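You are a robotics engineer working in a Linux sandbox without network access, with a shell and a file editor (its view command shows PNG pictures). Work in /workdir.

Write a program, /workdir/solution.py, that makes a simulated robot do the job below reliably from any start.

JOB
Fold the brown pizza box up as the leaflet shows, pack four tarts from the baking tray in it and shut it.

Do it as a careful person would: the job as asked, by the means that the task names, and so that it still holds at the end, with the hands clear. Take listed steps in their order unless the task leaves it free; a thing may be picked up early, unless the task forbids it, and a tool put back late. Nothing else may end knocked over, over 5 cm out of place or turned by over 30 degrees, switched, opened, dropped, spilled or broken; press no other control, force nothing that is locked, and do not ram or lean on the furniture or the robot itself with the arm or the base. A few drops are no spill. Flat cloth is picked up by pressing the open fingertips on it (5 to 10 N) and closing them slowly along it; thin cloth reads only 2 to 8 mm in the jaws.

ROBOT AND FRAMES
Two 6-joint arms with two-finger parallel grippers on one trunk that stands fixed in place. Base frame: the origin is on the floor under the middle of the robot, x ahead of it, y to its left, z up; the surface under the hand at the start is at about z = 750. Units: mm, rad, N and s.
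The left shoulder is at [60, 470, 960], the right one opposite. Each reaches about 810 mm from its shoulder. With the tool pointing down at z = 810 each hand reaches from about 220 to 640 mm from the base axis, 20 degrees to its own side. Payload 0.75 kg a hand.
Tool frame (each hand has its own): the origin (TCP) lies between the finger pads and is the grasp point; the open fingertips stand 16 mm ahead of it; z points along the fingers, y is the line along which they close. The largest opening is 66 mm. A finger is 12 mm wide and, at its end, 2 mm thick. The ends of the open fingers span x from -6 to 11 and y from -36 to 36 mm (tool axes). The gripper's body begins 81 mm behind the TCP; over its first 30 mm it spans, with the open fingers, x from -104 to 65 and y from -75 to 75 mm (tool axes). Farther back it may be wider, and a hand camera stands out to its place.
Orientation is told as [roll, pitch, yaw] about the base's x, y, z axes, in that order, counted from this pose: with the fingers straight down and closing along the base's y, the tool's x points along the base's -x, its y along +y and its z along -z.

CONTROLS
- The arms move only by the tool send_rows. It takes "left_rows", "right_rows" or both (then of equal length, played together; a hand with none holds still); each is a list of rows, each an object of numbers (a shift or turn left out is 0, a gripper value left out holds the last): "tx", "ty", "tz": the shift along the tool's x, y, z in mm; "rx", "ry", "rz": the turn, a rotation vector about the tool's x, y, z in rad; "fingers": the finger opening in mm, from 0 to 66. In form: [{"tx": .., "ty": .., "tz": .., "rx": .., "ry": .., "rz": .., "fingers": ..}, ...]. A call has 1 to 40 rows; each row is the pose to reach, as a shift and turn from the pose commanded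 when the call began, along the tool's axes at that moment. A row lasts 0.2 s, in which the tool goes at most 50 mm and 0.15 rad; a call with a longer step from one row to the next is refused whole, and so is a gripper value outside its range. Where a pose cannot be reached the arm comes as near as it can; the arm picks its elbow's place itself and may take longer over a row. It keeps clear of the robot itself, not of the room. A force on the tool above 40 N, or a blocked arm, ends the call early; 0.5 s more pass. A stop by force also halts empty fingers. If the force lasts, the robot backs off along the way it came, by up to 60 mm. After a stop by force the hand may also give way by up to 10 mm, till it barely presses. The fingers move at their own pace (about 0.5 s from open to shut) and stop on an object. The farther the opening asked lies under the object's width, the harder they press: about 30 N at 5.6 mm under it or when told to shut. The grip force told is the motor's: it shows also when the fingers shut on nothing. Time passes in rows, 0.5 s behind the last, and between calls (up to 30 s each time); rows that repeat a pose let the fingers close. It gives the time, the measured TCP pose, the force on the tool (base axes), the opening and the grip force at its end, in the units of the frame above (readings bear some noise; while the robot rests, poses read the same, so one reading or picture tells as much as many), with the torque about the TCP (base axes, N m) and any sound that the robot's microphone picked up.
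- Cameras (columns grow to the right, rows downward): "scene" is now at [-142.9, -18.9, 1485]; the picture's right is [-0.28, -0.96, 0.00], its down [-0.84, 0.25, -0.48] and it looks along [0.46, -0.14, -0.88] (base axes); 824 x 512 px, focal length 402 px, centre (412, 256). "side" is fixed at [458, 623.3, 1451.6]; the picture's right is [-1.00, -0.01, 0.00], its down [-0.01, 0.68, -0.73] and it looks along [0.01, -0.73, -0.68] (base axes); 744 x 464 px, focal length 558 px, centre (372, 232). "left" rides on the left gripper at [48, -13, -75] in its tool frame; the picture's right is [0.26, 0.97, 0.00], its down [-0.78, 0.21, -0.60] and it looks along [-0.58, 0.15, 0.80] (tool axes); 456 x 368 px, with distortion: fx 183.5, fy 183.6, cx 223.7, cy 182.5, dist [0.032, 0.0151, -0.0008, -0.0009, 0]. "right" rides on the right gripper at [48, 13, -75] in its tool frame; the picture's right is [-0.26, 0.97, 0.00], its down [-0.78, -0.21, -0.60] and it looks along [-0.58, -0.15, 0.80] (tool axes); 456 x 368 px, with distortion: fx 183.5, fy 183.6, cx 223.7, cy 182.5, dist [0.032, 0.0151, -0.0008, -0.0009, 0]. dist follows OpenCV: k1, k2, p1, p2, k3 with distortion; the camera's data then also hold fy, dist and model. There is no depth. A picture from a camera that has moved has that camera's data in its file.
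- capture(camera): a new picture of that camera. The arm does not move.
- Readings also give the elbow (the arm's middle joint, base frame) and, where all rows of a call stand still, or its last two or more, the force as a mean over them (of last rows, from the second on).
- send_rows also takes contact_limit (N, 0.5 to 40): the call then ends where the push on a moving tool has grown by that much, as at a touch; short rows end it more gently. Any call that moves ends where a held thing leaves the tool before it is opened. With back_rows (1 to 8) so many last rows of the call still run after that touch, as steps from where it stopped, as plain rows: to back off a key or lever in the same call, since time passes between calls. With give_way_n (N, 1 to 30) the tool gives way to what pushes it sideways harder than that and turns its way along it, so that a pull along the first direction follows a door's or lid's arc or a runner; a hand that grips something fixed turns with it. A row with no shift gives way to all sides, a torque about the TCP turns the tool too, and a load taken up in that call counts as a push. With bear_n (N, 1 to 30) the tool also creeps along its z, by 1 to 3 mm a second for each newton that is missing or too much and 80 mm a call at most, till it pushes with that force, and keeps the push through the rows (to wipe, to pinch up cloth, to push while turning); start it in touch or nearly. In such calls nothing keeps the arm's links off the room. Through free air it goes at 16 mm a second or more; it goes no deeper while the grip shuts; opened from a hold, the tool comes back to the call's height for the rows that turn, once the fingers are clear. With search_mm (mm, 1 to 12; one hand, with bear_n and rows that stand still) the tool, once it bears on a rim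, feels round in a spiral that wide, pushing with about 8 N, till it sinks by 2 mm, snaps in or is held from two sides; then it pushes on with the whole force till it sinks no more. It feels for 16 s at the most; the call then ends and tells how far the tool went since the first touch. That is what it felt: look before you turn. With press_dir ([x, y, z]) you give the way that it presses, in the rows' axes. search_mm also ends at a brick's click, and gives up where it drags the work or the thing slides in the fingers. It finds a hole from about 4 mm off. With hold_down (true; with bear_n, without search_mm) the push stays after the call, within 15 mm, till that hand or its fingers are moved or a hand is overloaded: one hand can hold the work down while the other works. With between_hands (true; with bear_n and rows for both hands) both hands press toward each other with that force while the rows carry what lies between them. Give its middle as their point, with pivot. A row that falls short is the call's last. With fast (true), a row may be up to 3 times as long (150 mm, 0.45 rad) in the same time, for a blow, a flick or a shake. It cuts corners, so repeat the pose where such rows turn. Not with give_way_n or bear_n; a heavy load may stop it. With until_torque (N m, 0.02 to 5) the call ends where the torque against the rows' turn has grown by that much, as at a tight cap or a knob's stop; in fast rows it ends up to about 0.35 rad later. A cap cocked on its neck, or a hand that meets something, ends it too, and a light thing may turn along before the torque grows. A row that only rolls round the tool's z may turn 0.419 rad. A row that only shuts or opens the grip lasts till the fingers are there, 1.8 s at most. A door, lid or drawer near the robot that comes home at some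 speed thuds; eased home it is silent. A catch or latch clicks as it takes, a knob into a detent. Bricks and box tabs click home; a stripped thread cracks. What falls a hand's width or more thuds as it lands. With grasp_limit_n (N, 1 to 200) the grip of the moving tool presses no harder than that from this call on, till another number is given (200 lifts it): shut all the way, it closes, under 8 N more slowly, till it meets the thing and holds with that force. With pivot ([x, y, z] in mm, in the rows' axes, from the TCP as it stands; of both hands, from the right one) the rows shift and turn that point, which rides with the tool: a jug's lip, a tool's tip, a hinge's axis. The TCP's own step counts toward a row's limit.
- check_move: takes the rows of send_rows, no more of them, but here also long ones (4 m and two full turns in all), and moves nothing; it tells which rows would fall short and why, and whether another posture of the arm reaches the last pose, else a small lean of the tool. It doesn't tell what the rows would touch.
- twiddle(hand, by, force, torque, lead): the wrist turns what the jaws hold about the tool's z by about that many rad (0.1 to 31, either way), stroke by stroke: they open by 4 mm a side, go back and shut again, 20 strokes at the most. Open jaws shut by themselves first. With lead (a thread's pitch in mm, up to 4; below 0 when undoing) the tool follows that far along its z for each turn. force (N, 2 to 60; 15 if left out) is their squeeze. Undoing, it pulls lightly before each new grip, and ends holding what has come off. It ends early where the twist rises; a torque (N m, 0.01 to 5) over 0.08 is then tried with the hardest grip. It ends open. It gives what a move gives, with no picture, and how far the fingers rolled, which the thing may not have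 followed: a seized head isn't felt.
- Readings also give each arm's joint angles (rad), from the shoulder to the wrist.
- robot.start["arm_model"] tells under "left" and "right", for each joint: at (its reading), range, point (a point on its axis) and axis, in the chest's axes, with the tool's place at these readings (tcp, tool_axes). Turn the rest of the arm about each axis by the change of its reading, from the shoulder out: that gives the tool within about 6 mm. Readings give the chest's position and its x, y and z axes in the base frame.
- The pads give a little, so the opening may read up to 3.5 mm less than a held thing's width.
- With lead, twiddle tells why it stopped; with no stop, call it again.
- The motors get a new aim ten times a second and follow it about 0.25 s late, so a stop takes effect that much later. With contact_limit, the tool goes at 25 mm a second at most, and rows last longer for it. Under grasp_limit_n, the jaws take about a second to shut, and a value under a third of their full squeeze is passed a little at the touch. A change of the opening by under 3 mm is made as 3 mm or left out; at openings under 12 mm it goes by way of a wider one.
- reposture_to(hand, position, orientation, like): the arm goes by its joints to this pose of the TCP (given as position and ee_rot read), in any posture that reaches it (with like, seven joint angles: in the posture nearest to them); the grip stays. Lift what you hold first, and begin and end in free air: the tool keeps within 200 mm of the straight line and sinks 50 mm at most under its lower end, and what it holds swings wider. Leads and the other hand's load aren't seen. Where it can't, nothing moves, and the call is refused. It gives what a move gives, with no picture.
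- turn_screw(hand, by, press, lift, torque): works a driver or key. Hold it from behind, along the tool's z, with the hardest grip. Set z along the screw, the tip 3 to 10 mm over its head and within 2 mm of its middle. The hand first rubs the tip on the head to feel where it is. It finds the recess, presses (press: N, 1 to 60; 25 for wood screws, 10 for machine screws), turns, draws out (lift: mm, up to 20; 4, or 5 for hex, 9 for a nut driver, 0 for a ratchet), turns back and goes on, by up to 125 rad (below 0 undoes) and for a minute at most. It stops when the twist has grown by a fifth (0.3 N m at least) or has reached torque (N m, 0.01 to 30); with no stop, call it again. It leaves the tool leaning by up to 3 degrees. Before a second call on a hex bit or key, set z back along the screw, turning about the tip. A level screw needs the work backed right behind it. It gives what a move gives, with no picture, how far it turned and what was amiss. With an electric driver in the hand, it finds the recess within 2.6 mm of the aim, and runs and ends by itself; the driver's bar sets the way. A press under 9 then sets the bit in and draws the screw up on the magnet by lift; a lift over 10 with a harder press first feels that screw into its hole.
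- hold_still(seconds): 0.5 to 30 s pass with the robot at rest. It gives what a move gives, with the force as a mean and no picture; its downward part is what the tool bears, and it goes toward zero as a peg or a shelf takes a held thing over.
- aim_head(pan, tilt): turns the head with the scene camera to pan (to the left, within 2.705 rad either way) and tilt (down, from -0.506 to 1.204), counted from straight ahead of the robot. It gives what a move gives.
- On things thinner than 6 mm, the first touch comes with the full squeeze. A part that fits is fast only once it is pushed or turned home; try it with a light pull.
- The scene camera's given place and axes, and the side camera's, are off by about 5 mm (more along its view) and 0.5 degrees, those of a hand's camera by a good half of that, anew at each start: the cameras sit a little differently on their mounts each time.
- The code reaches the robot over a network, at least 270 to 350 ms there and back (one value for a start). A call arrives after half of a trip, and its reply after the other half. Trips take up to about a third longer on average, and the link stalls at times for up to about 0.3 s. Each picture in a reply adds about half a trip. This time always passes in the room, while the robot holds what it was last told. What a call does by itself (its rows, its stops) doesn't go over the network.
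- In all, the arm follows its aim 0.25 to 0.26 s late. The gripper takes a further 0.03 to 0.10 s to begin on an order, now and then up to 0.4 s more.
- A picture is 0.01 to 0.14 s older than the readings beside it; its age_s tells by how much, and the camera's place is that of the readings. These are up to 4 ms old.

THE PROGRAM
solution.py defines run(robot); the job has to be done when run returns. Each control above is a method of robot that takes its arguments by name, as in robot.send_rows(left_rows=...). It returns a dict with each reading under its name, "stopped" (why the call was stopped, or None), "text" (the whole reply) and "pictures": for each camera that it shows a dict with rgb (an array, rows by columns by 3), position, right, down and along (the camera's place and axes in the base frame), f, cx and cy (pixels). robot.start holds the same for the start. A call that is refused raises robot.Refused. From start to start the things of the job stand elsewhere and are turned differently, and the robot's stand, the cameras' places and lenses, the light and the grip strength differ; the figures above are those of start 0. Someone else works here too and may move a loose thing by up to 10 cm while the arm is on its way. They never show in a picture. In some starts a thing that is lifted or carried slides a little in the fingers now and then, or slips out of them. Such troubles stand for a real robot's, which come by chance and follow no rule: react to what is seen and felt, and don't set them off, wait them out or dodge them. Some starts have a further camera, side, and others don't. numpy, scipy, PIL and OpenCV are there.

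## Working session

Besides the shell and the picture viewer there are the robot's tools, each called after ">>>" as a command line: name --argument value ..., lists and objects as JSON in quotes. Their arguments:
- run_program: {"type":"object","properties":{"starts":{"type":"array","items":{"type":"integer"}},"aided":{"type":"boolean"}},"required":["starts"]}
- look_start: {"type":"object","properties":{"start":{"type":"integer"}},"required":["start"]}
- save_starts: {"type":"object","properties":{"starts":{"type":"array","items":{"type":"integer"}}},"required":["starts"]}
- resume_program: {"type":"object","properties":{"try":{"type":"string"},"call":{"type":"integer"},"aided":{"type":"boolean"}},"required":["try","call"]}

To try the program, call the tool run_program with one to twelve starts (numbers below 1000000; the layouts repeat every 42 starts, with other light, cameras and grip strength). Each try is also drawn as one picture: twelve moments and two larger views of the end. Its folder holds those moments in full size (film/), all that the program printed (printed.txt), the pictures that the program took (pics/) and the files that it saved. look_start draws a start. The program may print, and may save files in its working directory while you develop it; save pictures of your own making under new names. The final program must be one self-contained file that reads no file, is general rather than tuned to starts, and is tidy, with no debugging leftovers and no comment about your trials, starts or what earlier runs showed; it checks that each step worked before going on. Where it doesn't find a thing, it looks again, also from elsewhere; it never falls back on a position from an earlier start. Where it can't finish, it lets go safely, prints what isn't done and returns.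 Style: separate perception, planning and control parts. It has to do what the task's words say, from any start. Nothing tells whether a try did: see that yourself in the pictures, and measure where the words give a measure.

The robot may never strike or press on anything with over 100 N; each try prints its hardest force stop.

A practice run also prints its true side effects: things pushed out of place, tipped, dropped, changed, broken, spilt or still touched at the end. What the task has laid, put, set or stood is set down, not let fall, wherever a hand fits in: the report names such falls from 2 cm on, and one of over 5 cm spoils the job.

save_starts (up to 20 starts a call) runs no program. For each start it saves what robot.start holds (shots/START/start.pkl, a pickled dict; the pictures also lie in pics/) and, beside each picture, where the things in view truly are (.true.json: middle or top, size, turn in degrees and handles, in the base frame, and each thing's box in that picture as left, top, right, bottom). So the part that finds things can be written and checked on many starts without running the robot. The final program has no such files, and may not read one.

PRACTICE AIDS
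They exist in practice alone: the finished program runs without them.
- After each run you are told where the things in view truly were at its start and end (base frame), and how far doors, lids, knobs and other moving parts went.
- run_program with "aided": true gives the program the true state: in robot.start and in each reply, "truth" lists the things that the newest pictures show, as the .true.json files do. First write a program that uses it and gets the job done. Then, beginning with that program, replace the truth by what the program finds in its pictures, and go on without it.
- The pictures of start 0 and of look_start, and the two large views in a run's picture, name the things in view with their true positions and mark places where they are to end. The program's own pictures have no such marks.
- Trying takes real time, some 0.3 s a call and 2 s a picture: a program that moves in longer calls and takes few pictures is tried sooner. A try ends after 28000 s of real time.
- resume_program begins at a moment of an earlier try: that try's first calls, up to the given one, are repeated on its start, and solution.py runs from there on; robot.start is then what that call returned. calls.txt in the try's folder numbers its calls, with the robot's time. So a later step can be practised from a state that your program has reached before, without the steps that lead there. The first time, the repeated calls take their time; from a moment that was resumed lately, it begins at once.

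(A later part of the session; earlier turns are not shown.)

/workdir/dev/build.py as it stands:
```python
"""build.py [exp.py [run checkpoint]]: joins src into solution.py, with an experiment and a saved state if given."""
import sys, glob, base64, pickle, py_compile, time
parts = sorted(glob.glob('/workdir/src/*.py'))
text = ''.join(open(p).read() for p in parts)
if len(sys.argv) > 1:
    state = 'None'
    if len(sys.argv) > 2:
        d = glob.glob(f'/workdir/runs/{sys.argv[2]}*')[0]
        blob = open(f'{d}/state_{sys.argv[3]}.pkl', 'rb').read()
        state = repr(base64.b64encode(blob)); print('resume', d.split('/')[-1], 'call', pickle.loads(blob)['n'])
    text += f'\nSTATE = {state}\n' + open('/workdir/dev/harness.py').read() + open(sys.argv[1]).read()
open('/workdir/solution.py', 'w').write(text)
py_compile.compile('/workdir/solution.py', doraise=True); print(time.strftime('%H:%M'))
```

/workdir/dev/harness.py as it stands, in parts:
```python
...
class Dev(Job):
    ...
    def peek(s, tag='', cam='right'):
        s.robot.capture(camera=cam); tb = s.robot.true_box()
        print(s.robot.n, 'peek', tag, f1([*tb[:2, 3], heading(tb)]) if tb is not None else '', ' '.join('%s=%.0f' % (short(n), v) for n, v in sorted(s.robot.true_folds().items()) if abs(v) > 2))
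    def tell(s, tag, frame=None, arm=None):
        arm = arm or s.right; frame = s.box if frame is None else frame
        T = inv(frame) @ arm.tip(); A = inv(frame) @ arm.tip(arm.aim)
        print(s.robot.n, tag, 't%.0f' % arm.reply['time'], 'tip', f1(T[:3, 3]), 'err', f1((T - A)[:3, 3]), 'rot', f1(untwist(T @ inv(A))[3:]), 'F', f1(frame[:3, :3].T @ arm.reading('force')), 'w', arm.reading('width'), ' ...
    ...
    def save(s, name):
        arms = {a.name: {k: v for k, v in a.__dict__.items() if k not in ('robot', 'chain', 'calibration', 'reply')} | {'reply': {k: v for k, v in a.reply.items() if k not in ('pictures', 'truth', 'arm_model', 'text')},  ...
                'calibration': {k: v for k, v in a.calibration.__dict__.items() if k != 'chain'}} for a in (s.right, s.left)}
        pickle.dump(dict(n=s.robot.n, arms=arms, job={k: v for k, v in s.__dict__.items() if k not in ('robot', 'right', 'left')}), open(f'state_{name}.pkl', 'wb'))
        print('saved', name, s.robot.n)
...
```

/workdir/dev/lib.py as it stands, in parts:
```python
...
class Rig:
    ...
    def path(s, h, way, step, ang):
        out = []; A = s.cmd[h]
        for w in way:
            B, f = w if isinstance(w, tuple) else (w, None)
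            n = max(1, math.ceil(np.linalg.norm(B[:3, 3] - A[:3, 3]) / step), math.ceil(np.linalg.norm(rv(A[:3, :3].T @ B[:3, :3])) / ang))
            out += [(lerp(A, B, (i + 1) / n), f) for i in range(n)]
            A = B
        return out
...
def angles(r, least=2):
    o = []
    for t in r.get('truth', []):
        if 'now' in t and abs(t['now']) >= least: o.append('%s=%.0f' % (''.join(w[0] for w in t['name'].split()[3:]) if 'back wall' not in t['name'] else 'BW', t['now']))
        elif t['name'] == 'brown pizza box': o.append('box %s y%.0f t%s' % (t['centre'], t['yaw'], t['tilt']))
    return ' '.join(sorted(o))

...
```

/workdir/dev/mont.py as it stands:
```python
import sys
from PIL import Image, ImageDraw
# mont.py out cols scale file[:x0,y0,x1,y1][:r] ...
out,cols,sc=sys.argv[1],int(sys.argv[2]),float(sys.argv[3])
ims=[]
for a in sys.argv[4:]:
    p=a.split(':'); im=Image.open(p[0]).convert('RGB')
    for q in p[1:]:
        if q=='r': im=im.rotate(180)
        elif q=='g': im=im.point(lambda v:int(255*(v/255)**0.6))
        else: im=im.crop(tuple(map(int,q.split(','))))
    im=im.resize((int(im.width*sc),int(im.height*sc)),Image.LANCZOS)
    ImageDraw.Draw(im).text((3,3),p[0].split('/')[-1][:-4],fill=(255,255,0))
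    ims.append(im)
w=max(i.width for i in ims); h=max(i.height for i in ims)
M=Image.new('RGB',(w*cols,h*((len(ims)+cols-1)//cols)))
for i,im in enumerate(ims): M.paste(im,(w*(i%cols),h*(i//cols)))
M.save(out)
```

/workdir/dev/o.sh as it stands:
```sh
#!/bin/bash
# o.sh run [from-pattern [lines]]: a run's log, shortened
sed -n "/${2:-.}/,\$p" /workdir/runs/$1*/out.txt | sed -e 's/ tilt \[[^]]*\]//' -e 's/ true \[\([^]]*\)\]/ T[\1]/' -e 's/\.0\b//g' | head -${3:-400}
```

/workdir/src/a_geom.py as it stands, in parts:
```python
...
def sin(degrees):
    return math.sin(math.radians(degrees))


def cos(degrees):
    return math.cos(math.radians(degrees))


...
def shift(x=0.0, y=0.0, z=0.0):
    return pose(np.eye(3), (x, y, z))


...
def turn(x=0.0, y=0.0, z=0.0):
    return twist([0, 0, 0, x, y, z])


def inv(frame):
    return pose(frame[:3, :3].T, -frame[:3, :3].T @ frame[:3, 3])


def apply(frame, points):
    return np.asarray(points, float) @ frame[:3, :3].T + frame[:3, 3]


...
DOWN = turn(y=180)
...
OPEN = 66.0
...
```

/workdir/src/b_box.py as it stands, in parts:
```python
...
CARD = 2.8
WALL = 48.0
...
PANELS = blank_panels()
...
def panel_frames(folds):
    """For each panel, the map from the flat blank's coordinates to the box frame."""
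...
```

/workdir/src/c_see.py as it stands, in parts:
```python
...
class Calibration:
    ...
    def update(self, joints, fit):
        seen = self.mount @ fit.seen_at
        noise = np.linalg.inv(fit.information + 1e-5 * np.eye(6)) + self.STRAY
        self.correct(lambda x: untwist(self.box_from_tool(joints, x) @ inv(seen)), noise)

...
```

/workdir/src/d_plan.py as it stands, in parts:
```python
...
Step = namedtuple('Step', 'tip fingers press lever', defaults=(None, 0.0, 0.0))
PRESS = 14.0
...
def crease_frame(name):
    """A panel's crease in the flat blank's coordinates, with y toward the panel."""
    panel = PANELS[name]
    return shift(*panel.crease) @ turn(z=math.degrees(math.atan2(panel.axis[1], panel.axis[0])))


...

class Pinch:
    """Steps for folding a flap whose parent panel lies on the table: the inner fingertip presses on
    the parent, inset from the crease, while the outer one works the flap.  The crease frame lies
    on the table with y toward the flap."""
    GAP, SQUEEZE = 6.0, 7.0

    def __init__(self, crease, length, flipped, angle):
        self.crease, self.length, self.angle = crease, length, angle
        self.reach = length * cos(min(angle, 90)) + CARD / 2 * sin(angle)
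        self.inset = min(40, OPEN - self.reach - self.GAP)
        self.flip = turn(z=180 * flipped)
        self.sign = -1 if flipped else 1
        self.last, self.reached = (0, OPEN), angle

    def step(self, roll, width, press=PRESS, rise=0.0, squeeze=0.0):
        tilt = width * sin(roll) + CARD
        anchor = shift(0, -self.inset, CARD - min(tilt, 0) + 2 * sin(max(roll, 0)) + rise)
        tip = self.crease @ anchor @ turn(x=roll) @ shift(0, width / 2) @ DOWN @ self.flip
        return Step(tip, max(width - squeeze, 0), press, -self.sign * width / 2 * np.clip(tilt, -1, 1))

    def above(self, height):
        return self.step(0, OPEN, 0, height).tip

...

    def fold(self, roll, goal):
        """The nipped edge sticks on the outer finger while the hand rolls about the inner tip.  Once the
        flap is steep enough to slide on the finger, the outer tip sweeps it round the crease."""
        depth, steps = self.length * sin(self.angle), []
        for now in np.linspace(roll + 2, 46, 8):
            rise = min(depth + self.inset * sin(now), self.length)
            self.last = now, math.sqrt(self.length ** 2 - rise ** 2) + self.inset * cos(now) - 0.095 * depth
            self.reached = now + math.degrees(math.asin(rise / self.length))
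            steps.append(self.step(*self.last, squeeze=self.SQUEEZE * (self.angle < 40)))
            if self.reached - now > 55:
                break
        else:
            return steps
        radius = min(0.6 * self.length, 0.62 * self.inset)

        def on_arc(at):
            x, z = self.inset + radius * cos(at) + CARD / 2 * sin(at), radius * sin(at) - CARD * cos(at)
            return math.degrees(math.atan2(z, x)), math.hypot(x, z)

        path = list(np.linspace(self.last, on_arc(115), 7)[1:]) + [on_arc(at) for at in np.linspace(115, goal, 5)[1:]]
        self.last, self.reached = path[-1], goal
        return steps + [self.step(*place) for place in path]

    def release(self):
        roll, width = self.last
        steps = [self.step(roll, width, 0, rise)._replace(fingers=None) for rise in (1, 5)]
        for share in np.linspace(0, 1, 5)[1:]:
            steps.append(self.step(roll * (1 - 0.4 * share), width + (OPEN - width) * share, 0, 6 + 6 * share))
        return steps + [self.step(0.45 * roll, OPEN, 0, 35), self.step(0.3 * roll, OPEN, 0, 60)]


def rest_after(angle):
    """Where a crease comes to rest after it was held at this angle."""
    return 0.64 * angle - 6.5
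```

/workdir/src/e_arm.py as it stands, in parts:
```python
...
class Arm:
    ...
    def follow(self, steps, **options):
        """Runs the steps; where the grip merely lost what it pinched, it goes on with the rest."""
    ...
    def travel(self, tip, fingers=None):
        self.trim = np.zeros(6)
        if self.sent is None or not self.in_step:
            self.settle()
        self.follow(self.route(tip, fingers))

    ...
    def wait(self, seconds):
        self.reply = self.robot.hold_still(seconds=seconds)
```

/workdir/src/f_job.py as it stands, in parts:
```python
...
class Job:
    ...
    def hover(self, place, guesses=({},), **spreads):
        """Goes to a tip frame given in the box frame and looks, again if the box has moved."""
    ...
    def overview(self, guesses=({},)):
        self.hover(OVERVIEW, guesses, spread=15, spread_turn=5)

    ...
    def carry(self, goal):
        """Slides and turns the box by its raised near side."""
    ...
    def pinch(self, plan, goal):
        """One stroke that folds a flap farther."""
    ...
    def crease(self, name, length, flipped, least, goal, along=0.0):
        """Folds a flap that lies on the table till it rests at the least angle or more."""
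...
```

View /workdir/runs/021_start0/film.png

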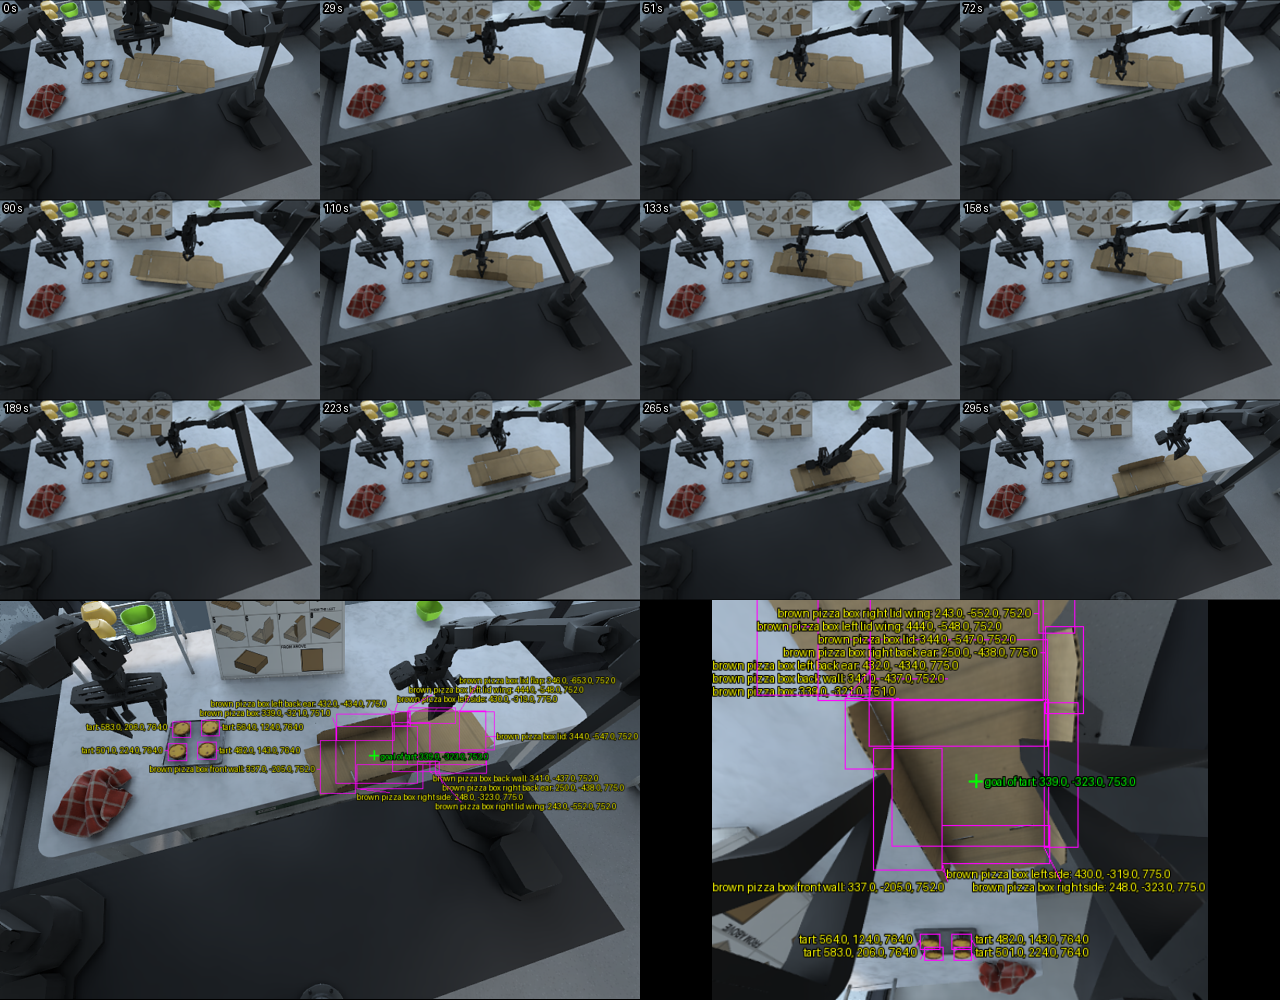

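```bash
cd /workdir && python3 dev/mont.py v/m.png 2 2.2 shots/0/pics/000_side.png:280,0,620,230:g shots/0/pics/000_scene.png:0,0,340,230:g runs/021_start0/film/08_189s.png:260,0,600,230:g runs/021_start0/film/10_265s.png:260,40,600,270:g
```

```text
(no output)
```

View /workdir/v/m.png

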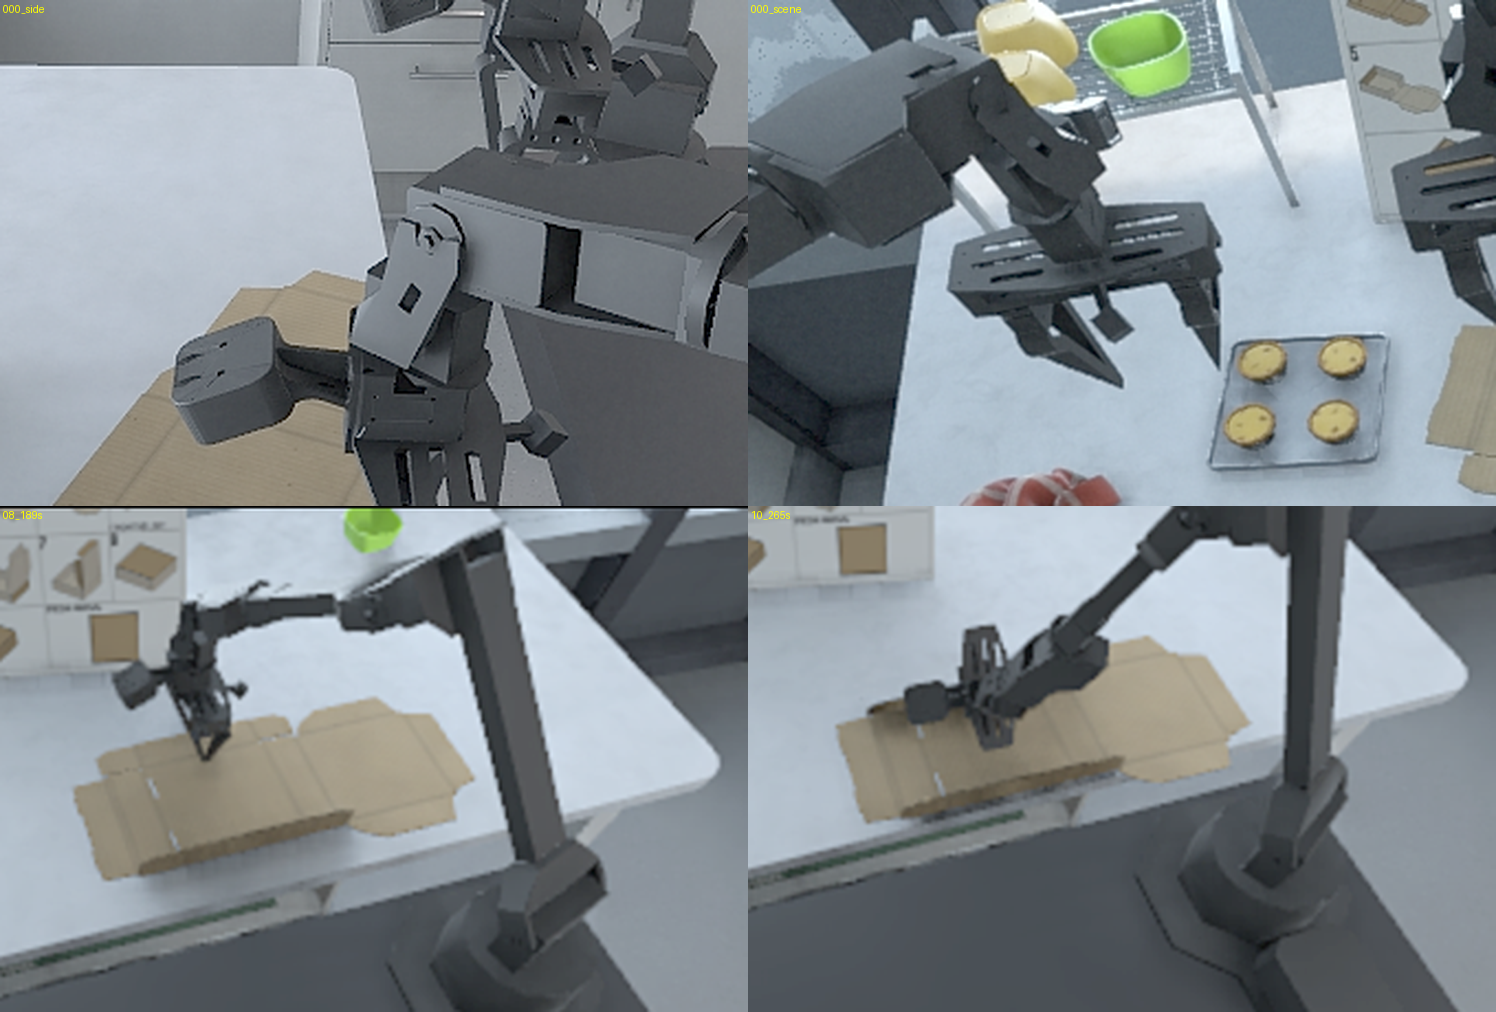

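```bash
cd /workdir && python3 - <<'E'
p='src/d_plan.py'; s=open(p).read()
s=s.replace('''class Pinch:''','''# The hand's yaw in the box frame on each ear before it is folded, which leaves the wrist room to twist it.
EARS = {'far back ear': 90, 'near back ear': -90, 'near front ear': 90, 'far front ear': -90}


def ear_grip(name, folds, radius=30.0, depth=15.0):
    """The tip frame that holds an ear by its faces from above."""
    side = PANELS[name].parent
    x, y = PANELS[side].crease[0], PANELS[name].crease[1]
    upright = shift(x, y + math.copysign(radius, y), WALL - depth) @ turn(z=EARS[name]) @ DOWN
    return panel_frames(folds)[name] @ inv(panel_frames({side: 90})[name]) @ upright


class Pinch:''')
s=s.replace('''        self.last, self.reached = path[-1], goal
''','''        self.last, self.reached, self.way_back = on_arc(95), goal, [on_arc(at) for at in np.linspace(goal, 95, 5)[1:]]
''')
s=s.replace('''        self.last, self.reached = (0, OPEN), angle
''','''        self.last, self.reached, self.way_back = (0, OPEN), angle, []
''')
s=s.replace('''        steps = [self.step(roll, width, 0, rise)._replace(fingers=None) for rise in (1, 5)]
''','''        steps = [self.step(*place, PRESS / 2) for place in self.way_back]
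        steps += [self.step(roll, width, 0, rise)._replace(fingers=None) for rise in (1, 5)]
''')
open(p,'w').write(s)
p='src/f_job.py'; s=open(p).read()
s+='''
    def twist_ear(self, name, goal):
        """Takes an ear by its faces, twists it past its place, and lets go where it comes to rest."""
        def grip(angle, rise=0.0):
            return shift(z=rise) @ self.box @ ear_grip(name, {**self.folds, name: angle})

        arm, start, rest = self.right, self.folds.get(name, 0.0), rest_after(goal)
        arm.travel(grip(start, 45), 44.0)
        arm.follow([Step(grip(start, rise)) for rise in (20, 5, 0, 0)] + [Step(grip(start), 0.0)], grasp_limit_n=20)
        self.tell('gripped'); self.peek()
        arm.follow([Step(grip(angle)) for angle in np.linspace(start, goal, 20)[1:]])
        self.tell('twisted'); self.peek()
        arm.wait(4)
        arm.follow([Step(grip(angle)) for angle in np.linspace(goal, rest, 8)[1:]] + [Step(grip(rest), 24.0)] * 2
                   + [Step(grip(rest, rise), OPEN if rise > 20 else None) for rise in (10, 30, 55)])
        self.peek()
        self.overview([{name: angle} for angle in np.linspace(start, rest + 5, 4)])
'''
open(p,'w').write(s)
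E
cat > dev/x2.py <<'E'
def exp(j):
    j.carry(shift(410, -300, 750)); j.save('moved')
    for name in EARS:
        j.twist_ear(name, 150)
    j.save('ears')
    j.crease('inner', 45.1, 0, 45, 120); j.save('inner')
E
python3 dev/build.py dev/x2.py 021_start0 sides && python3 dev/dry.py 0
```

```text
resume 021_start0 call 148
18:58
sim time 151.50000000000034
```

>>> resume_program --try "021_start0" --call 148 --aided true

```text
start 0: the program ran to its end; ended at 631 s after 150 calls; force stops 0; side effects: none; picture: runs/022_start0/film.png
truly, at the start (base frame, mm): brown pizza box middle [438.0, -149.0, 751.0], turned 156.0 degrees; tart middle [501.0, 224.0, 764.0], turned 87.0 degrees; brown pizza box inside top [438.0, -150.0, 753.0], turned 156.0 degrees; tart middle [564.0, 124.0, 764.0], turned 37.0 degrees; tart middle [583.0, 206.0, 764.0], turned 137.0 degrees; tart middle [482.0, 143.0, 764.0], turned -13.0 degrees; baking tray middle [532.0, 174.0, 754.0], turned -13.0 degrees; brown pizza box right front ear middle [385.0, 3.0, 751.0], turned to -0.0 degrees (shut 90.0, open 0.0); brown pizza box right side middle [337.0, -104.0, 751.0], turned to 0.0 degrees (shut 90.0, open 0.0); red towel middle [416.0, 440.0, 771.0], its own corners [[446.0, 491.0, 751.0], [460.0, 377.0, 751.0], [414.0, 402.0, 787.0], [389.0, 546.0, 751.0]], 27% lying open; brown pizza box right back ear middle [291.0, -209.0, 751.0], turned to 0.0 degrees (shut 90.0, open 0.0); brown pizza box inner wall middle [508.0, 7.0, 751.0], turned to 0.0 degrees (shut 90.0, open 0.0); brown pizza box wall top middle [497.0, -18.0, 751.0], turned to -0.0 degrees (shut 90.0, open 0.0); brown pizza box front wall middle [486.0, -43.0, 751.0], turned to -0.0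 degrees (shut 90.0, open 0.0); brown pizza box back wall middle [391.0, -255.0, 751.0], turned to -0.0 degrees (shut 90.0, open 0.0); brown pizza box right lid wing middle [253.0, -317.0, 751.0], turned to 0.0 degrees (shut 90.0, open 0.0)
truly, at the end (base frame, mm): brown pizza box middle [393.0, -410.0, 752.0], turned -173.0 degrees; tart middle [501.0, 224.0, 764.0], turned 87.0 degrees; brown pizza box inside top [393.0, -412.0, 753.0], turned -173.0 degrees; tart middle [564.0, 124.0, 764.0], turned 37.0 degrees; tart middle [583.0, 206.0, 764.0], turned 137.0 degrees; tart middle [482.0, 143.0, 764.0], turned -13.0 degrees; brown pizza box right back ear middle [340.0, -509.0, 779.0], turned to 82.6 degrees (shut 90.0, open 0.0); brown pizza box left back ear middle [467.0, -493.0, 779.0], turned to 84.2 degrees (shut 90.0, open 0.0); brown pizza box back wall middle [407.0, -525.0, 752.0], turned to -0.0 degrees (shut 90.0, open 0.0); brown pizza box right side middle [303.0, -421.0, 775.0], turned to 80.8 degrees (shut 90.0, open 0.0); brown pizza box left side middle [483.0, -400.0, 775.0], turned to 80.9 degrees (shut 90.0, open 0.0); brown pizza box lid middle [420.0, -635.0, 751.0], turned to 0.0 degrees (shut 90.0, open 0.0); brown pizza box right lid wing middle [320.0, -650.0, 752.0], turned to 0.2 degrees (shut 90.0, open 0.0); brown pizza box right front ear middle [321.0, -327.0, 780.0], turned to 83.6 degrees (shut 90.0, open 0.0); brown pizza box left lid wing middle [520.0, -626.0, 752.0], turned to 0.1 degrees (shut 90.0, open 0.0); brown pizza box left front ear middle [443.0, -311.0, 780.0], turned to 81.9 degrees (shut 90.0, open 0.0)
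truly, parts that move: brown pizza box right front ear turns from 90 (shut) to 0 (open) degrees: -0 at the start, -0.9 to 144.8 on the way, 83.6 at the end; brown pizza box right side turns from 90 (shut) to 0 (open) degrees: 0 at the start, 0 to 84.2 on the way, 80.8 at the end; brown pizza box right back ear turns from 90 (shut) to 0 (open) degrees: 0 at the start, -0.9 to 143.2 on the way, 82.6 at the end; brown pizza box inner wall turns from 90 (shut) to 0 (open) degrees: 0 at the start, -0.2 to 74.2 on the way, 40.5 at the end; brown pizza box wall top turns from 90 (shut) to 0 (open) degrees: -0 at the start, -0 to 56.4 on the way, 31 at the end; brown pizza box front wall turns from 90 (shut) to 0 (open) degrees: -0 at the start, -0.2 to 0.7 on the way, 0.6 at the end; brown pizza box back wall turns from 90 (shut) to 0 (open) degrees: -0 at the start, -0.6 to 0.4 on the way, -0 at the end; brown pizza box right lid wing turns from 90 (shut) to 0 (open) degrees: 0 at the start, 0 to 0.2 on the way, 0.2 at the end
FAILURE the inner does not stay up
```

```bash
cd /workdir && dev/o.sh 022 | cut -c1-190
```

```text
150 look 121/18 box [344.7 -332.1 751.1 0.1] T[339 -321 1] ns=83(80) fs=83(81)
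154 look 157/23 box [407.5 -302.1 750.5 -0] T[400 -291 1] ns=82(81) fs=83(81)
saved moved 154
156 gripped t312 tip [90 -118.4 32] err [-0.5 -0.4 -0.8] rot [0.1 -0.1 0] F [-0.6 -0.8 2.5] w 2.1 g 18.5
157 peek  [399 -291 1] fs=82 ns=81
158 twisted t318 tip [74.4 -61 35.3] err [-1.2 1 0.6] rot [0.1 -0 0.1] F [-2.7 -1.1 0.6] w 2.1 g 18
159 peek  [406 -290 -4] fbe=146 fs=82 ns=81
162 peek  [409 -291 -3] fbe=85 fs=81 ns=81
164 look 162/30 box [415.5 -300.9 750.7 -3.3] T[409 -291 -3] ns=82(81) fs=82(81) fbe=95(85)
   cheat far back ear
166 gripped t342 tip [-91 -118.4 33] err [-0 -0.4 0.3] rot [-0.2 -0.1 -0.1] F [-1.2 0.3 1.6] w 1.8 g 30.2
167 peek  [407 -291 -3] fbe=85 fs=81 ns=81
168 twisted t348 tip [-73.8 -61.6 36.2] err [2.4 0.4 1.4] rot [0.1 -0.4 -0.1] F [1.9 0.1 -0.9] w 2.1 g 18.8
169 peek  [396 -284 5] fbe=85 fs=81 nbe=143 ns=83
172 peek  [395 -282 4] fbe=85 fs=81 nbe=84 ns=81
174 look 164/12 box [402.9 -290.1 750.2 3] T[395 -282 4] ns=81(81) nbe=39(84) fs=82(81) fbe=85(85)
   cheat near back ear
176 gripped t370 tip [-91.3 118.2 31.7] err [-0.1 0.2 -1] rot [0.1 -0.1 0.4] F [0.3 0.1 3.4] w 2.1 g 18.4
177 peek  [395 -282 4] fbe=85 fs=81 nbe=84 ns=80
178 twisted t375 tip [-75.8 61.7 34.6] err [0.5 -0.3 -0.3] rot [0 -0.2 0.4] F [1.9 2.5 -0.8] w 2.1 g 18.3
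179 peek  [384 -290 -2] fbe=85 fs=81 nbe=84 nfe=145 ns=82
182 peek  [385 -292 -2] fbe=85 fs=81 nbe=84 nfe=85 ns=81
184 look 159/18 box [392.1 -302 750.3 -2] T[385 -292 -2] ns=82(81) nfe=91(85) nbe=84(84) fs=83(81) fbe=85(85)
   cheat near front ear
186 gripped t402 tip [88.7 119.7 31.3] err [-1.9 1.8 -1.4] rot [0 0.1 0.3] F [-0.4 -0.9 1.3] w 2.1 g 18.8
187 peek  [381 -293 -1] fbe=85 fs=82 nbe=83 nfe=84 ns=81
188 twisted t407 tip [75.9 61.1 34.8] err [0.1 -1 0.2] rot [-0.3 0.1 -0.3] F [-3.3 -1.4 0.4] w 2.1 g 18.6
189 peek  [397 -308 6] fbe=85 ffe=142 fs=83 nbe=83 nfe=84 ns=81
192 peek  [396 -308 7] fbe=85 ffe=83 fs=81 nbe=83 nfe=84 ns=81
194 look 160/15 box [402.4 -317.7 750.3 6.3] T[396 -308 7] ns=82(81) nfe=85(84) nbe=84(83) fs=83(81) ffe=86(83) fbe=85(85)
saved ears 194
196 look 67/0 box [402.5 -314.1 750.7 5.8] T[396 -308 7] ns=82(81) nfe=85(84) nbe=84(83) fs=83(81) ffe=86(83) fbe=85(85)
198 bear -3 -0.91 inner [-15.3 3.1] /15 outer [49.7 -0.6] w 65.1 g 0 F [-1.7 -3.8 18.3]
199 bear -2.4 -0.84 inner [-16.1 2.4] /15 outer [49.8 -0.5] w 66 g 0 F [2 2.1 11.9]
200 bear -1.8 -0.49 inner [-16 1.9] /15 outer [50 -0.6] w 66 g 0 F [-0.5 2.5 14]
201 bear -1.2 1.15 inner [-15.8 1.8] /15 outer [49.8 0.2] w 65.7 g 0.3 F [-0.3 2.3 14.6]
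202 nip -1.2 inner [-15.6 1.8] /15 outer [44.9 0.4] w 60.6 g 11.4 F [-1.1 1.6 14.8]
203 swept 60 inner [-14.3 3.3] /16 outer [18.1 36.2] w 46.2 g 0.1 F [0.7 1 20.6]
204 peek  [397 -310 8] fbe=85 ffe=83 fs=81 nbe=83 nfe=84 ns=81
208 look 64/0 box [402.8 -324.6 750.9 6.2] T[396 -319 7] inner=-3(0) ns=82(81) nfe=85(84) nbe=84(83) fs=83(81) ffe=86(83) fbe=85(85)
210 bear -3 -0.97 inner [-14.8 2.8] /15 outer [50.5 -0.7] w 65.4 g 0.1 F [-1.1 -1.2 18.3]
211 bear -2.4 -0.97 inner [-15.2 2] /15 outer [50.7 -0.6] w 66 g 0.1 F [2.5 3.1 10.8]
212 bear -1.8 1.37 inner [-15.3 1.6] /15 outer [50.7 -0.5] w 66 g 0 F [1 2.5 13.6]
213 nip -1.8 inner [-14.5 1.3] /15 outer [44.9 -0.5] w 59.4 g 11.1 F [-0.5 1.8 14.9]
214 swept 59 inner [-7.7 4.2] /14 outer [26.4 38.8] w 48.6 g 7.3 F [1.2 4.7 18.4]
215 peek  [398 -322 8] fbe=85 ffe=82 fs=81 inner=19 nbe=83 nfe=84 ns=81 top=32
219 look 63/0 box [403.8 -335.9 750.8 6.7] T[396 -330 7] top=0(11) inner=13(4) ns=82(81) nfe=85(84) nbe=84(83) fs=83(81) ffe=86(82) fbe=85(85)
   cheat inner
   cheat top
221 bear -3 -1.06 inner [-14.9 2.8] /15 outer [50.7 -0.8] w 65.7 g 0 F [1.5 0.5 16.2]
222 bear -2.4 -0.75 inner [-15.1 2.1] /15 outer [50.9 -0.7] w 66 g 0.1 F [1.6 1.4 9.5]
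223 bear -1.8 1.32 inner [-15 1.5] /15 outer [51 -0.7] w 66 g 0.1 F [1.4 2.6 15.6]
224 nip -1.8 inner [-14.9 1.5] /15 outer [42.1 -0.6] w 57 g 12 F [-1.8 -1.4 18.4]
225 swept 61 inner [-5 4] /12 outer [27.1 36.7] w 45.9 g 3.9 F [1.4 2.5 23.2]
226 peek  [397 -333 8] fbe=85 ffe=82 fs=81 inner=31 nbe=83 nfe=84 ns=81 top=35
230 look 52/11 box [403.3 -346.3 750.8 7.4] T[395 -340 8] top=12(14) inner=10(11) ns=82(81) nfe=85(84) nbe=84(83) fs=83(81) ffe=86(82) fbe=85(84)
232 bear -3 -1.15 inner [-15.7 2.8] /15 outer [49.6 -0.6] w 65.4 g 0 F [0.7 -0.4 13.5]
233 bear -2.4 -0.37 inner [-15.6 1.8] /15 outer [49.7 -0.7] w 65.4 g 0 F [2.7 1.9 12.3]
234 bear -1.8 1.24 inner [-15.6 1.6] /15 outer [50 -0.4] w 65.7 g 0.3 F [-0.8 1.2 15.3]
235 nip -1.8 inner [-13.9 1.5] /15 outer [41 -0.2] w 54.9 g 1.3 F [-2.5 -0.9 16.9]
236 swept 66 inner [-5.5 3.1] /11 outer [24.5 33.8] w 42.9 g 2.7 F [-0.3 2.6 22.4]
237 peek  [396 -340 8] fbe=84 ffe=82 fs=81 inner=48 nbe=83 nfe=84 ns=81 top=36
241 look 159/14 box [401.3 -359.3 749.9 6.8] T[394 -350 7] top=11(?) inner=31(?) ns=83(81) nfe=85(84) nbe=84(83) fs=83(81) ffe=85(82) fbe=85(84)
243 look 67/0 box [401.6 -355.8 750.6 6.7] T[394 -350 7] top=9(16) inner=26(21) ns=83(81) nfe=85(84) nbe=84(83) fs=83(81) ffe=85(82) fbe=85(84)
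   cheat top
245 bear -0.5 1.12 inner [-19.2 1.7] /19 outer [46.8 1.1] w 66 g 1 F [2.4 0.2 17.4]
246 nip -0.5 inner [-18.3 1.6] /19 outer [35.1 0.8] w 53.4 g 2.2 F [-1.3 -3.1 21.3]
247 swept 88 inner [-11 3.2] /14 outer [11.5 26.1] w 32.1 g 0.1 F [2 -0 21.5]
248 peek  [394 -348 7] fbe=84 ffe=82 fs=81 inner=59 nbe=83 nfe=84 ns=81 top=50
252 look 157/16 box [399.7 -364.6 750.8 7.1] T[393 -355 7] top=16(?) inner=40(?) ns=83(81) nfe=85(84) nbe=84(83) fs=83(81) ffe=85(82) fbe=85(84)
254 look 69/0 box [400.8 -361.7 750.4 7] T[393 -355 7] top=16(24) inner=37(29) ns=83(81) nfe=85(84) nbe=84(83) fs=83(81) ffe=85(82) fbe=85(84)
   cheat inner
   cheat top
256 bear -0.5 1.16 inner [-20.6 2.1] /20 outer [45.4 1.5] w 66 g 0.1 F [0.6 -0.2 16.6]
257 nip -0.5 inner [-19.3 2.1] /20 outer [35.9 1.4] w 55.2 g 1.5 F [0.4 -2.2 17.5]
258 swept 96 inner [-13.5 3.6] /17 outer [7.2 24.9] w 29.7 g 0 F [4.8 1.4 19.9]
259 peek  [393 -352 7] fbe=84 ffe=82 fs=81 inner=61 nbe=83 nfe=84 ns=81 top=53
263 look 155/15 box [396.6 -369.2 750.6 6.5] T[390 -360 7] top=24(?) inner=28(?) ns=83(81) nfe=85(84) nbe=84(83) fs=83(81) ffe=85(82) fbe=85(84)
265 look 68/0 box [397.9 -366.4 750.4 6.8] T[390 -360 7] top=25(26) inner=31(31) ns=83(81) nfe=85(84) nbe=84(83) fs=83(81) ffe=85(82) fbe=85(84)
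267 bear -0.5 0.82 inner [-21.2 2] /21 outer [44.5 1.1] w 65.7 g 0.1 F [-0.4 -1.4 15.3]
268 nip -0.5 inner [-19.3 1.7] /21 outer [33.8 0.7] w 53.1 g 2.6 F [-1.6 -2.8 18.7]
269 swept 96 inner [-12.3 3.6] /16 outer [8.2 24.7] w 29.4 g 0.1 F [3.1 2.3 19.1]
270 peek  [390 -356 7] fbe=84 ffe=82 fs=81 inner=63 nbe=83 nfe=84 ns=81 top=53
274 look 157/13 box [395.2 -383.5 750.6 5.7] T[388 -374 6] top=25(?) inner=29(?) ns=84(81) nfe=85(84) nbe=84(83) fs=83(81) ffe=85(82) fbe=86(84)
276 look 69/0 box [396.1 -380.8 750.3 5.9] T[388 -374 6] top=26(28) inner=34(33) ns=84(81) nfe=85(84) nbe=84(83) fs=84(81) ffe=85(82) fbe=86(84)
278 bear -0.5 1.22 inner [-21.6 2] /22 outer [44.4 1.5] w 66 g 0.9 F [1.4 0.6 18.7]
279 nip -0.5 inner [-20.4 1.9] /22 outer [33 1] w 53.4 g 2.1 F [-0.1 -2.4 19.6]
280 swept 120 inner [-11.5 3.9] /18 outer [1.7 14.7] w 17.1 g 0.1 F [-0.4 4.5 18.3]
281 peek  [388 -372 6] fbe=84 ffe=82 fs=81 inner=72 nbe=83 nfe=84 ns=81 top=52
286 look 159/13 box [396.8 -399 750.5 5.9] T[390 -390 6] top=26(?) inner=32(?) ns=85(81) nfe=84(84) nbe=84(83) fs=83(81) ffe=85(82) fbe=86(84)
288 look 66/1 box [397.5 -396 750.3 6.2] T[390 -390 6] top=27(28) inner=40(38) ns=85(81) nfe=84(84) nbe=84(83) fs=84(81) ffe=85(82) fbe=86(84)
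290 bear -0.5 1.03 inner [-24.3 1.7] /24 outer [41.4 1.2] w 65.7 g 0.1 F [0.5 -0.9 15]
291 nip -0.5 inner [-22.5 1.9] /24 outer [30.3 1.1] w 52.8 g 1.7 F [-2 -3.6 17.2]
292 swept 120 inner [-16.1 3.6] /20 outer [-0.8 15.8] w 19.5 g 0.1 F [1.7 4.2 18.8]
293 peek  [390 -386 7] fbe=84 ffe=82 fs=81 inner=74 nbe=83 nfe=84 ns=81 top=56
298 look 159/11 box [399.8 -419.3 750.3 6.4] T[393 -410 7] top=27(?) inner=37(?) ns=85(81) nfe=84(84) nbe=83(83) fs=83(81) ffe=85(82) fbe=86(84)
FAILURE the inner does not stay up
saved end 298
real 232 s
```

```bash
cd /workdir && python3 - <<'E'
p='src/d_plan.py'; s=open(p).read()
a=s.index('    def fold(self, roll, goal)'); b=s.index('def rest_after')
s=s[:a]+'''    def fold(self, roll, goal):
        """The nipped edge sticks on the outer finger while the hand rolls about the inner tip.  Once the
        flap is steep enough to slide on the finger, the outer tip sweeps it round the crease."""
        depth, sweeps = self.length * sin(self.angle), goal > 115

        def stuck(now):
            rise = min(depth + self.inset * sin(now), self.length)
            width = math.sqrt(self.length ** 2 - rise ** 2) + self.inset * cos(now) - 0.095 * depth
            return width, now + math.degrees(math.asin(rise / self.length))

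        end = next((now for now in np.arange(roll + 2, 46) if stuck(now)[1] > (now + 55 if sweeps else goal)), 46)
        rolls = np.linspace(roll + 2, end, int((end - roll) / 6) + 1 if sweeps else 8)
        steps = [self.step(now, stuck(now)[0], squeeze=self.SQUEEZE * (self.angle < 40)) for now in rolls]
        self.last, self.reached = (end, stuck(end)[0]), stuck(end)[1]
        if end == 46 or not sweeps:
            return steps
        radius = min(0.6 * self.length, 0.62 * self.inset)

        def on_arc(at):
            x, z = self.inset + radius * cos(at) + CARD / 2 * sin(at), radius * sin(at) - CARD * cos(at)
            return math.degrees(math.atan2(z, x)), math.hypot(x, z)

        path = list(np.linspace(self.last, on_arc(115), 7)[1:]) + [on_arc(at) for at in np.linspace(115, goal, 6)[1:]]
        self.last, self.reached, self.way_back = on_arc(100), goal, [on_arc(at) for at in np.linspace(goal, 100, 5)[1:]]
        return steps + [self.step(*place) for place in path]

    def release(self):
        roll, width = self.last
        steps = [self.step(*place, PRESS / 2) for place in self.way_back]
        steps += [self.step(roll, width, 0, rise)._replace(fingers=None) for rise in (2, 8, 15)]
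        for share in np.linspace(0, 1, 5)[1:]:
            steps.append(self.step(roll * (1 - 0.4 * share), width + (OPEN - width) * share, 0, 16 + 8 * share))
        return steps + [self.step(0.45 * roll, OPEN, 0, 45), self.step(0.3 * roll, OPEN, 0, 70)]


class RollOver:
    """Steps for rolling the inner wall over the ears.  The fingers nip it between its free edge and
    the top of the front wall, turn it by rolling, then come upright and squeeze both walls together."""
    DEPTH, LEAN = 9.0, 46.0

    def __init__(self, folds):
        self.start = np.array([folds[name] for name in ('front', 'top', 'inner')])
        self.first = max(self.start.sum() - 180, -self.LEAN - 2)

    def step(self, angles, roll, fingers=None, back=0.0):
        frames = panel_frames(dict(zip(('front', 'top', 'inner'), angles)))
        hand = turn(x=roll)
        edge = apply(inv(hand) @ frames['inner'], (0, 191.5, CARD / 2))
        corners = apply(inv(hand) @ frames['top'], [(0, 139.5, 0), (0, 146.4, 0)])
        low = edge[2] - self.DEPTH
        if roll < 1 and angles.sum() > 200:
            low = max(low, CARD + 2.5)
        inner = edge[1] + 0.095 * (edge[2] - low)
        outer = (corners[:, 1] - 0.095 * (corners[:, 2] - low)).max()
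        tip = hand @ shift(0, (inner + outer) / 2, low + back) @ DOWN
        return Step(tip, max(outer - inner - 8, 0) if fingers is None else fingers)

    def approach(self):
        return [self.step(self.start, self.first, OPEN, back) for back in (45, 20, 5, 0, 0)]

    def nip(self):
        return self.step(self.start, self.first)

    def turn_over(self):
        total = self.start.sum() + self.LEAN - self.first
        middle = np.array([84, (total - 84) / 2, (total - 84) / 2])
        path = [(self.start + (middle - self.start) * np.array([share ** 0.7, share, share]),
                 self.first + (self.LEAN - self.first) * share) for share in np.linspace(0, 1, 17)[1:]]
        self.middle = middle
        return [self.step(angles, roll) for angles, roll in path]

    def upright(self):
        late = np.array([88, 75, 75])
        return [self.step(self.middle + (late - self.middle) * share, self.LEAN * (1 - share))
                for share in np.linspace(0, 1, 9)[1:]]

    def squeeze(self):
        return [self.step(np.array([90, angle, angle]), 0) for angle in (79, 83, 87, 90, 90)]


'''+s[b:]
s=s.replace("self.inset = min(40, OPEN - self.reach - self.GAP)","self.inset = min(length + 6, OPEN - self.reach - self.GAP)")
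open(p,'w').write(s)
E
cat > dev/x2.py <<'E'
def exp(j):
    R = j.right
    j.folds.update(top=31, inner=40.5)
    for k in range(3):
        def plan(): return Pinch(crease_frame('front'), 54.5, 0, max(j.folds.get('front', 0), 0) + 6)
        j.hover(shift(z=15) @ plan().above(j.HOVER))
        p = plan(); j.pinch(p, 100)
        j.overview([{'front': a} for a in np.linspace(p.angle - 6, rest_after(p.reached) + 4, 4)])
        j.peek(cam='scene')
        if j.folds['front'] > 47: break
    j.save('raised')
E
python3 dev/build.py dev/x2.py 022_start0 end && python3 dev/dry.py 0
```

```text
resume 022_start0 call 298
19:11
sim time 41.800000000000004
```

>>> resume_program --try "022_start0" --call 298 --aided true

```text
start 0: the program ran to its end; ended at 719 s after 56 calls; force stops 0; side effects: none; picture: runs/023_start0/film.png
truly, at the start (base frame, mm): brown pizza box middle [438.0, -149.0, 751.0], turned 156.0 degrees; tart middle [501.0, 224.0, 764.0], turned 87.0 degrees; brown pizza box inside top [438.0, -150.0, 753.0], turned 156.0 degrees; tart middle [564.0, 124.0, 764.0], turned 37.0 degrees; tart middle [583.0, 206.0, 764.0], turned 137.0 degrees; tart middle [482.0, 143.0, 764.0], turned -13.0 degrees; baking tray middle [532.0, 174.0, 754.0], turned -13.0 degrees; brown pizza box right front ear middle [385.0, 3.0, 751.0], turned to -0.0 degrees (shut 90.0, open 0.0); brown pizza box right side middle [337.0, -104.0, 751.0], turned to 0.0 degrees (shut 90.0, open 0.0); red towel middle [416.0, 440.0, 771.0], its own corners [[446.0, 491.0, 751.0], [460.0, 377.0, 751.0], [414.0, 402.0, 787.0], [389.0, 546.0, 751.0]], 27% lying open; brown pizza box right back ear middle [291.0, -209.0, 751.0], turned to 0.0 degrees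 (shut 90.0, open 0.0); brown pizza box inner wall middle [508.0, 7.0, 751.0], turned to 0.0 degrees (shut 90.0, open 0.0); brown pizza box wall top middle [497.0, -18.0, 751.0], turned to -0.0 degrees (shut 90.0, open 0.0); brown pizza box front wall middle [486.0, -43.0, 751.0], turned to -0.0 degrees (shut 90.0, open 0.0); brown pizza box back wall middle [391.0, -255.0, 751.0], turned to -0.0 degrees (shut 90.0, open 0.0); brown pizza box right lid wing middle [253.0, -317.0, 751.0], turned to 0.0 degrees (shut 90.0, open 0.0)
truly, at the end (base frame, mm): brown pizza box middle [384.0, -427.0, 752.0], turned -174.0 degrees; tart middle [501.0, 224.0, 764.0], turned 87.0 degrees; brown pizza box inside top [384.0, -428.0, 753.0], turned -174.0 degrees; tart middle [564.0, 124.0, 764.0], turned 37.0 degrees; tart middle [583.0, 206.0, 764.0], turned 137.0 degrees; tart middle [482.0, 143.0, 764.0], turned -13.0 degrees; brown pizza box right back ear middle [330.0, -525.0, 780.0], turned to 82.5 degrees (shut 90.0, open 0.0); brown pizza box left back ear middle [457.0, -511.0, 780.0], turned to 84.1 degrees (shut 90.0, open 0.0); brown pizza box back wall middle [396.0, -542.0, 752.0], turned to -0.2 degrees (shut 90.0, open 0.0); brown pizza box right side middle [294.0, -436.0, 775.0], turned to 80.8 degrees (shut 90.0, open 0.0); brown pizza box lid middle [407.0, -652.0, 751.0], turned to 0.2 degrees (shut 90.0, open 0.0); brown pizza box left side middle [474.0, -417.0, 775.0], turned to 80.8 degrees (shut 90.0, open 0.0); brown pizza box right lid wing middle [307.0, -665.0, 752.0], turned to 0.2 degrees (shut 90.0, open 0.0); brown pizza box left lid wing middle [507.0, -645.0, 752.0], turned to 0.1 degrees (shut 90.0, open 0.0); brown pizza box right front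 ear middle [313.0, -342.0, 780.0], turned to 83.5 degrees (shut 90.0, open 0.0); brown pizza box left front ear middle [436.0, -328.0, 780.0], turned to 81.8 degrees (shut 90.0, open 0.0)
truly, parts that move: brown pizza box right front ear turns from 90 (shut) to 0 (open) degrees: -0 at the start, -0.8 to 144.8 on the way, 83.5 at the end; brown pizza box right side turns from 90 (shut) to 0 (open) degrees: 0 at the start, 0 to 84.2 on the way, 80.8 at the end; brown pizza box right back ear turns from 90 (shut) to 0 (open) degrees: 0 at the start, -0.9 to 143.2 on the way, 82.5 at the end; brown pizza box inner wall turns from 90 (shut) to 0 (open) degrees: 0 at the start, -0.2 to 74.2 on the way, 12.8 at the end; brown pizza box wall top turns from 90 (shut) to 0 (open) degrees: -0 at the start, -0.4 to 56.4 on the way, 9.3 at the end; brown pizza box front wall turns from 90 (shut) to 0 (open) degrees: -0 at the start, -4 to 0.6 on the way, 0.2 at the end; brown pizza box back wall turns from 90 (shut) to 0 (open) degrees: -0 at the start, -0.6 to 0.4 on the way, -0.2 at the end; brown pizza box right lid wing turns from 90 (shut) to 0 (open) degrees: 0 at the start, 0 to 0.2 on the way, 0.2 at the end
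```

```bash
cd /workdir && dev/o.sh 023 | sed -E 's/ (fbe|ffe|nbe|nfe)=[0-9]+(\([0-9?]+\))?//g' | cut -c1-190
```

```text
300 look 75/1 box [400.3 -416.9 750.3 6.6] T[393 -410 7] top=31(31) inner=40(40) ns=85(81) fs=84(81)
302 bear -3 -1.12 inner [-3 5] /6 outer [62 1.9] w 65.1 g 0 F [-1 -1.2 26]
303 bear -2.4 -0.68 inner [-3.5 4.5] /6 outer [62.2 2.1] w 65.7 g 1.6 F [3 3.5 10.3]
304 bear -1.8 -0.86 inner [-3.4 3.9] /6 outer [62.3 2] w 65.7 g 0.3 F [0.9 0.8 12]
305 bear -1.2 -0.82 inner [-3.4 3.1] /6 outer [62.3 1.9] w 65.7 g 0.4 F [-1.4 1.6 14.6]
306 bear -0.6 -0.64 inner [-3.4 2.3] /6 outer [62.3 2.1] w 65.7 g 0.4 F [-0 1.5 7.7]
307 bear 0 0.55 inner [-3.5 1.7] /6 outer [62.2 2] w 65.7 g 0.1 F [1 2.8 14.8]
308 nip 0 inner [0 1.6] /6 outer [54.3 1.9] w 54.3 g 4.1 F [1.3 2.3 13.6]
309 swept 55 inner [-1.4 3.2] /4 outer [32.5 37.2] w 48 g 0.1 F [1.6 3.2 22.8]
310 peek  [393 -412 7] fs=81 inner=13 ns=81 top=10
314 look 147/24 box [397.6 -425.2 750.1 6.6] T[391 -416 7] front=-11(?) top=31(?) inner=40(?) ns=84(81) fs=83(81)
315 peek  [391 -416 7] fs=81 ns=81
317 look 43/31 box [397.2 -422.2 750.4 6.8] T[391 -416 7] front=-11(0) top=31(10) inner=40(13) ns=84(81) fs=83(81)
   cheat front
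   cheat top
   cheat inner
319 bear -3 -0.91 inner [-3.7 5] /6 outer [62.2 1.8] w 66 g 0 F [2.4 1.2 16.7]
320 bear -2.4 -0.92 inner [-3.7 4.6] /6 outer [62.3 1.9] w 66 g 0.1 F [1.3 0.8 16.2]
321 bear -1.8 -0.94 inner [-3.5 3.3] /6 outer [62.5 1.9] w 66 g 0.2 F [2.2 0.9 13.8]
322 bear -1.2 -0.84 inner [-3.6 2.9] /6 outer [62.4 1.9] w 66 g 0.1 F [2.7 1.7 11.2]
323 bear -0.6 -0.71 inner [-3.6 1.9] /6 outer [62.4 1.8] w 66 g 0 F [0.8 0.8 13.4]
324 bear 0 -0.39 inner [-3.5 1.7] /6 outer [62.5 2] w 66 g 0 F [2.7 1.4 7.2]
325 bear 0.6 0.84 inner [-3.7 1.5] /6 outer [62.3 2.3] w 66 g 0 F [-1.3 1.8 20.5]
326 bear 0.6 0.87 inner [-3.6 1.6] /6 outer [62.4 2.7] w 66 g 0 F [-0.3 0.8 17.1]
327 nip 0.6 inner [-2.6 1.6] /6 outer [51.4 2.4] w 54 g 2.2 F [0.5 -0.7 15.1]
328 swept 55 inner [-2.3 3.1] /4 outer [31.8 37.3] w 48.3 g 0 F [0.4 2.8 21.9]
329 peek  [391 -415 7] fs=81 inner=12 ns=81 top=9
333 look 153/18 box [394.2 -428.1 750 6.1] T[388 -419 6] top=10(?) inner=13(?) ns=85(81) fs=83(81)
334 peek  [388 -419 6] fs=81 ns=81
336 look 72/0 box [393 -424.7 750.5 5.7] T[388 -419 6] top=9(10) inner=12(13) ns=85(81) fs=83(81)
338 bear -3 -1.07 inner [-4.6 5.4] /6 outer [61 1.9] w 65.7 g 0.1 F [-2 -0.4 19.8]
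339 bear -2.4 -0.92 inner [-4.8 4.6] /6 outer [61.1 1.9] w 66 g 0 F [0.7 1.7 16.8]
340 bear -1.8 -1.00 inner [-4.8 3.6] /6 outer [61.2 1.8] w 66 g 0.1 F [1.2 0.9 12.8]
341 bear -1.2 -0.65 inner [-4.8 3.3] /6 outer [61.1 1.9] w 66 g 0.1 F [2.9 2 5.7]
342 bear -1.2 -0.82 inner [-4.9 2.7] /6 outer [61.1 1.7] w 66 g 0 F [-0 0.8 16.8]
343 bear -0.6 -0.80 inner [-5.1 2.2] /6 outer [60.9 1.7] w 66 g 0 F [0.4 1.2 15.6]
344 bear 0 -0.66 inner [-5 1.7] /6 outer [61 1.7] w 66 g 0.1 F [2.6 1 14.2]
345 bear 0.6 0.75 inner [-5 1.5] /6 outer [61 1.9] w 66 g 0 F [3.2 2.8 11]
346 bear 0.6 0.71 inner [-5 1.4] /6 outer [61 2.1] w 66 g 0.1 F [0.2 1.2 16.7]
347 nip 0.6 inner [-3.2 1.8] /6 outer [49.9 2.5] w 53.1 g 2.5 F [-0.7 -1.8 13.3]
348 swept 55 inner [-2.5 2.8] /4 outer [30.9 36.5] w 47.4 g 0.1 F [0.6 -0.6 22.3]
349 peek  [388 -418 6] fs=81 inner=12 ns=81 top=9
353 look 156/14 box [390.3 -435.9 749.8 5.6] T[384 -427 6] top=9(?) inner=12(?) ns=85(81) fs=83(81)
354 peek  [384 -427 6] fs=81 ns=81
saved raised 354
saved end 354
real 73 s
```

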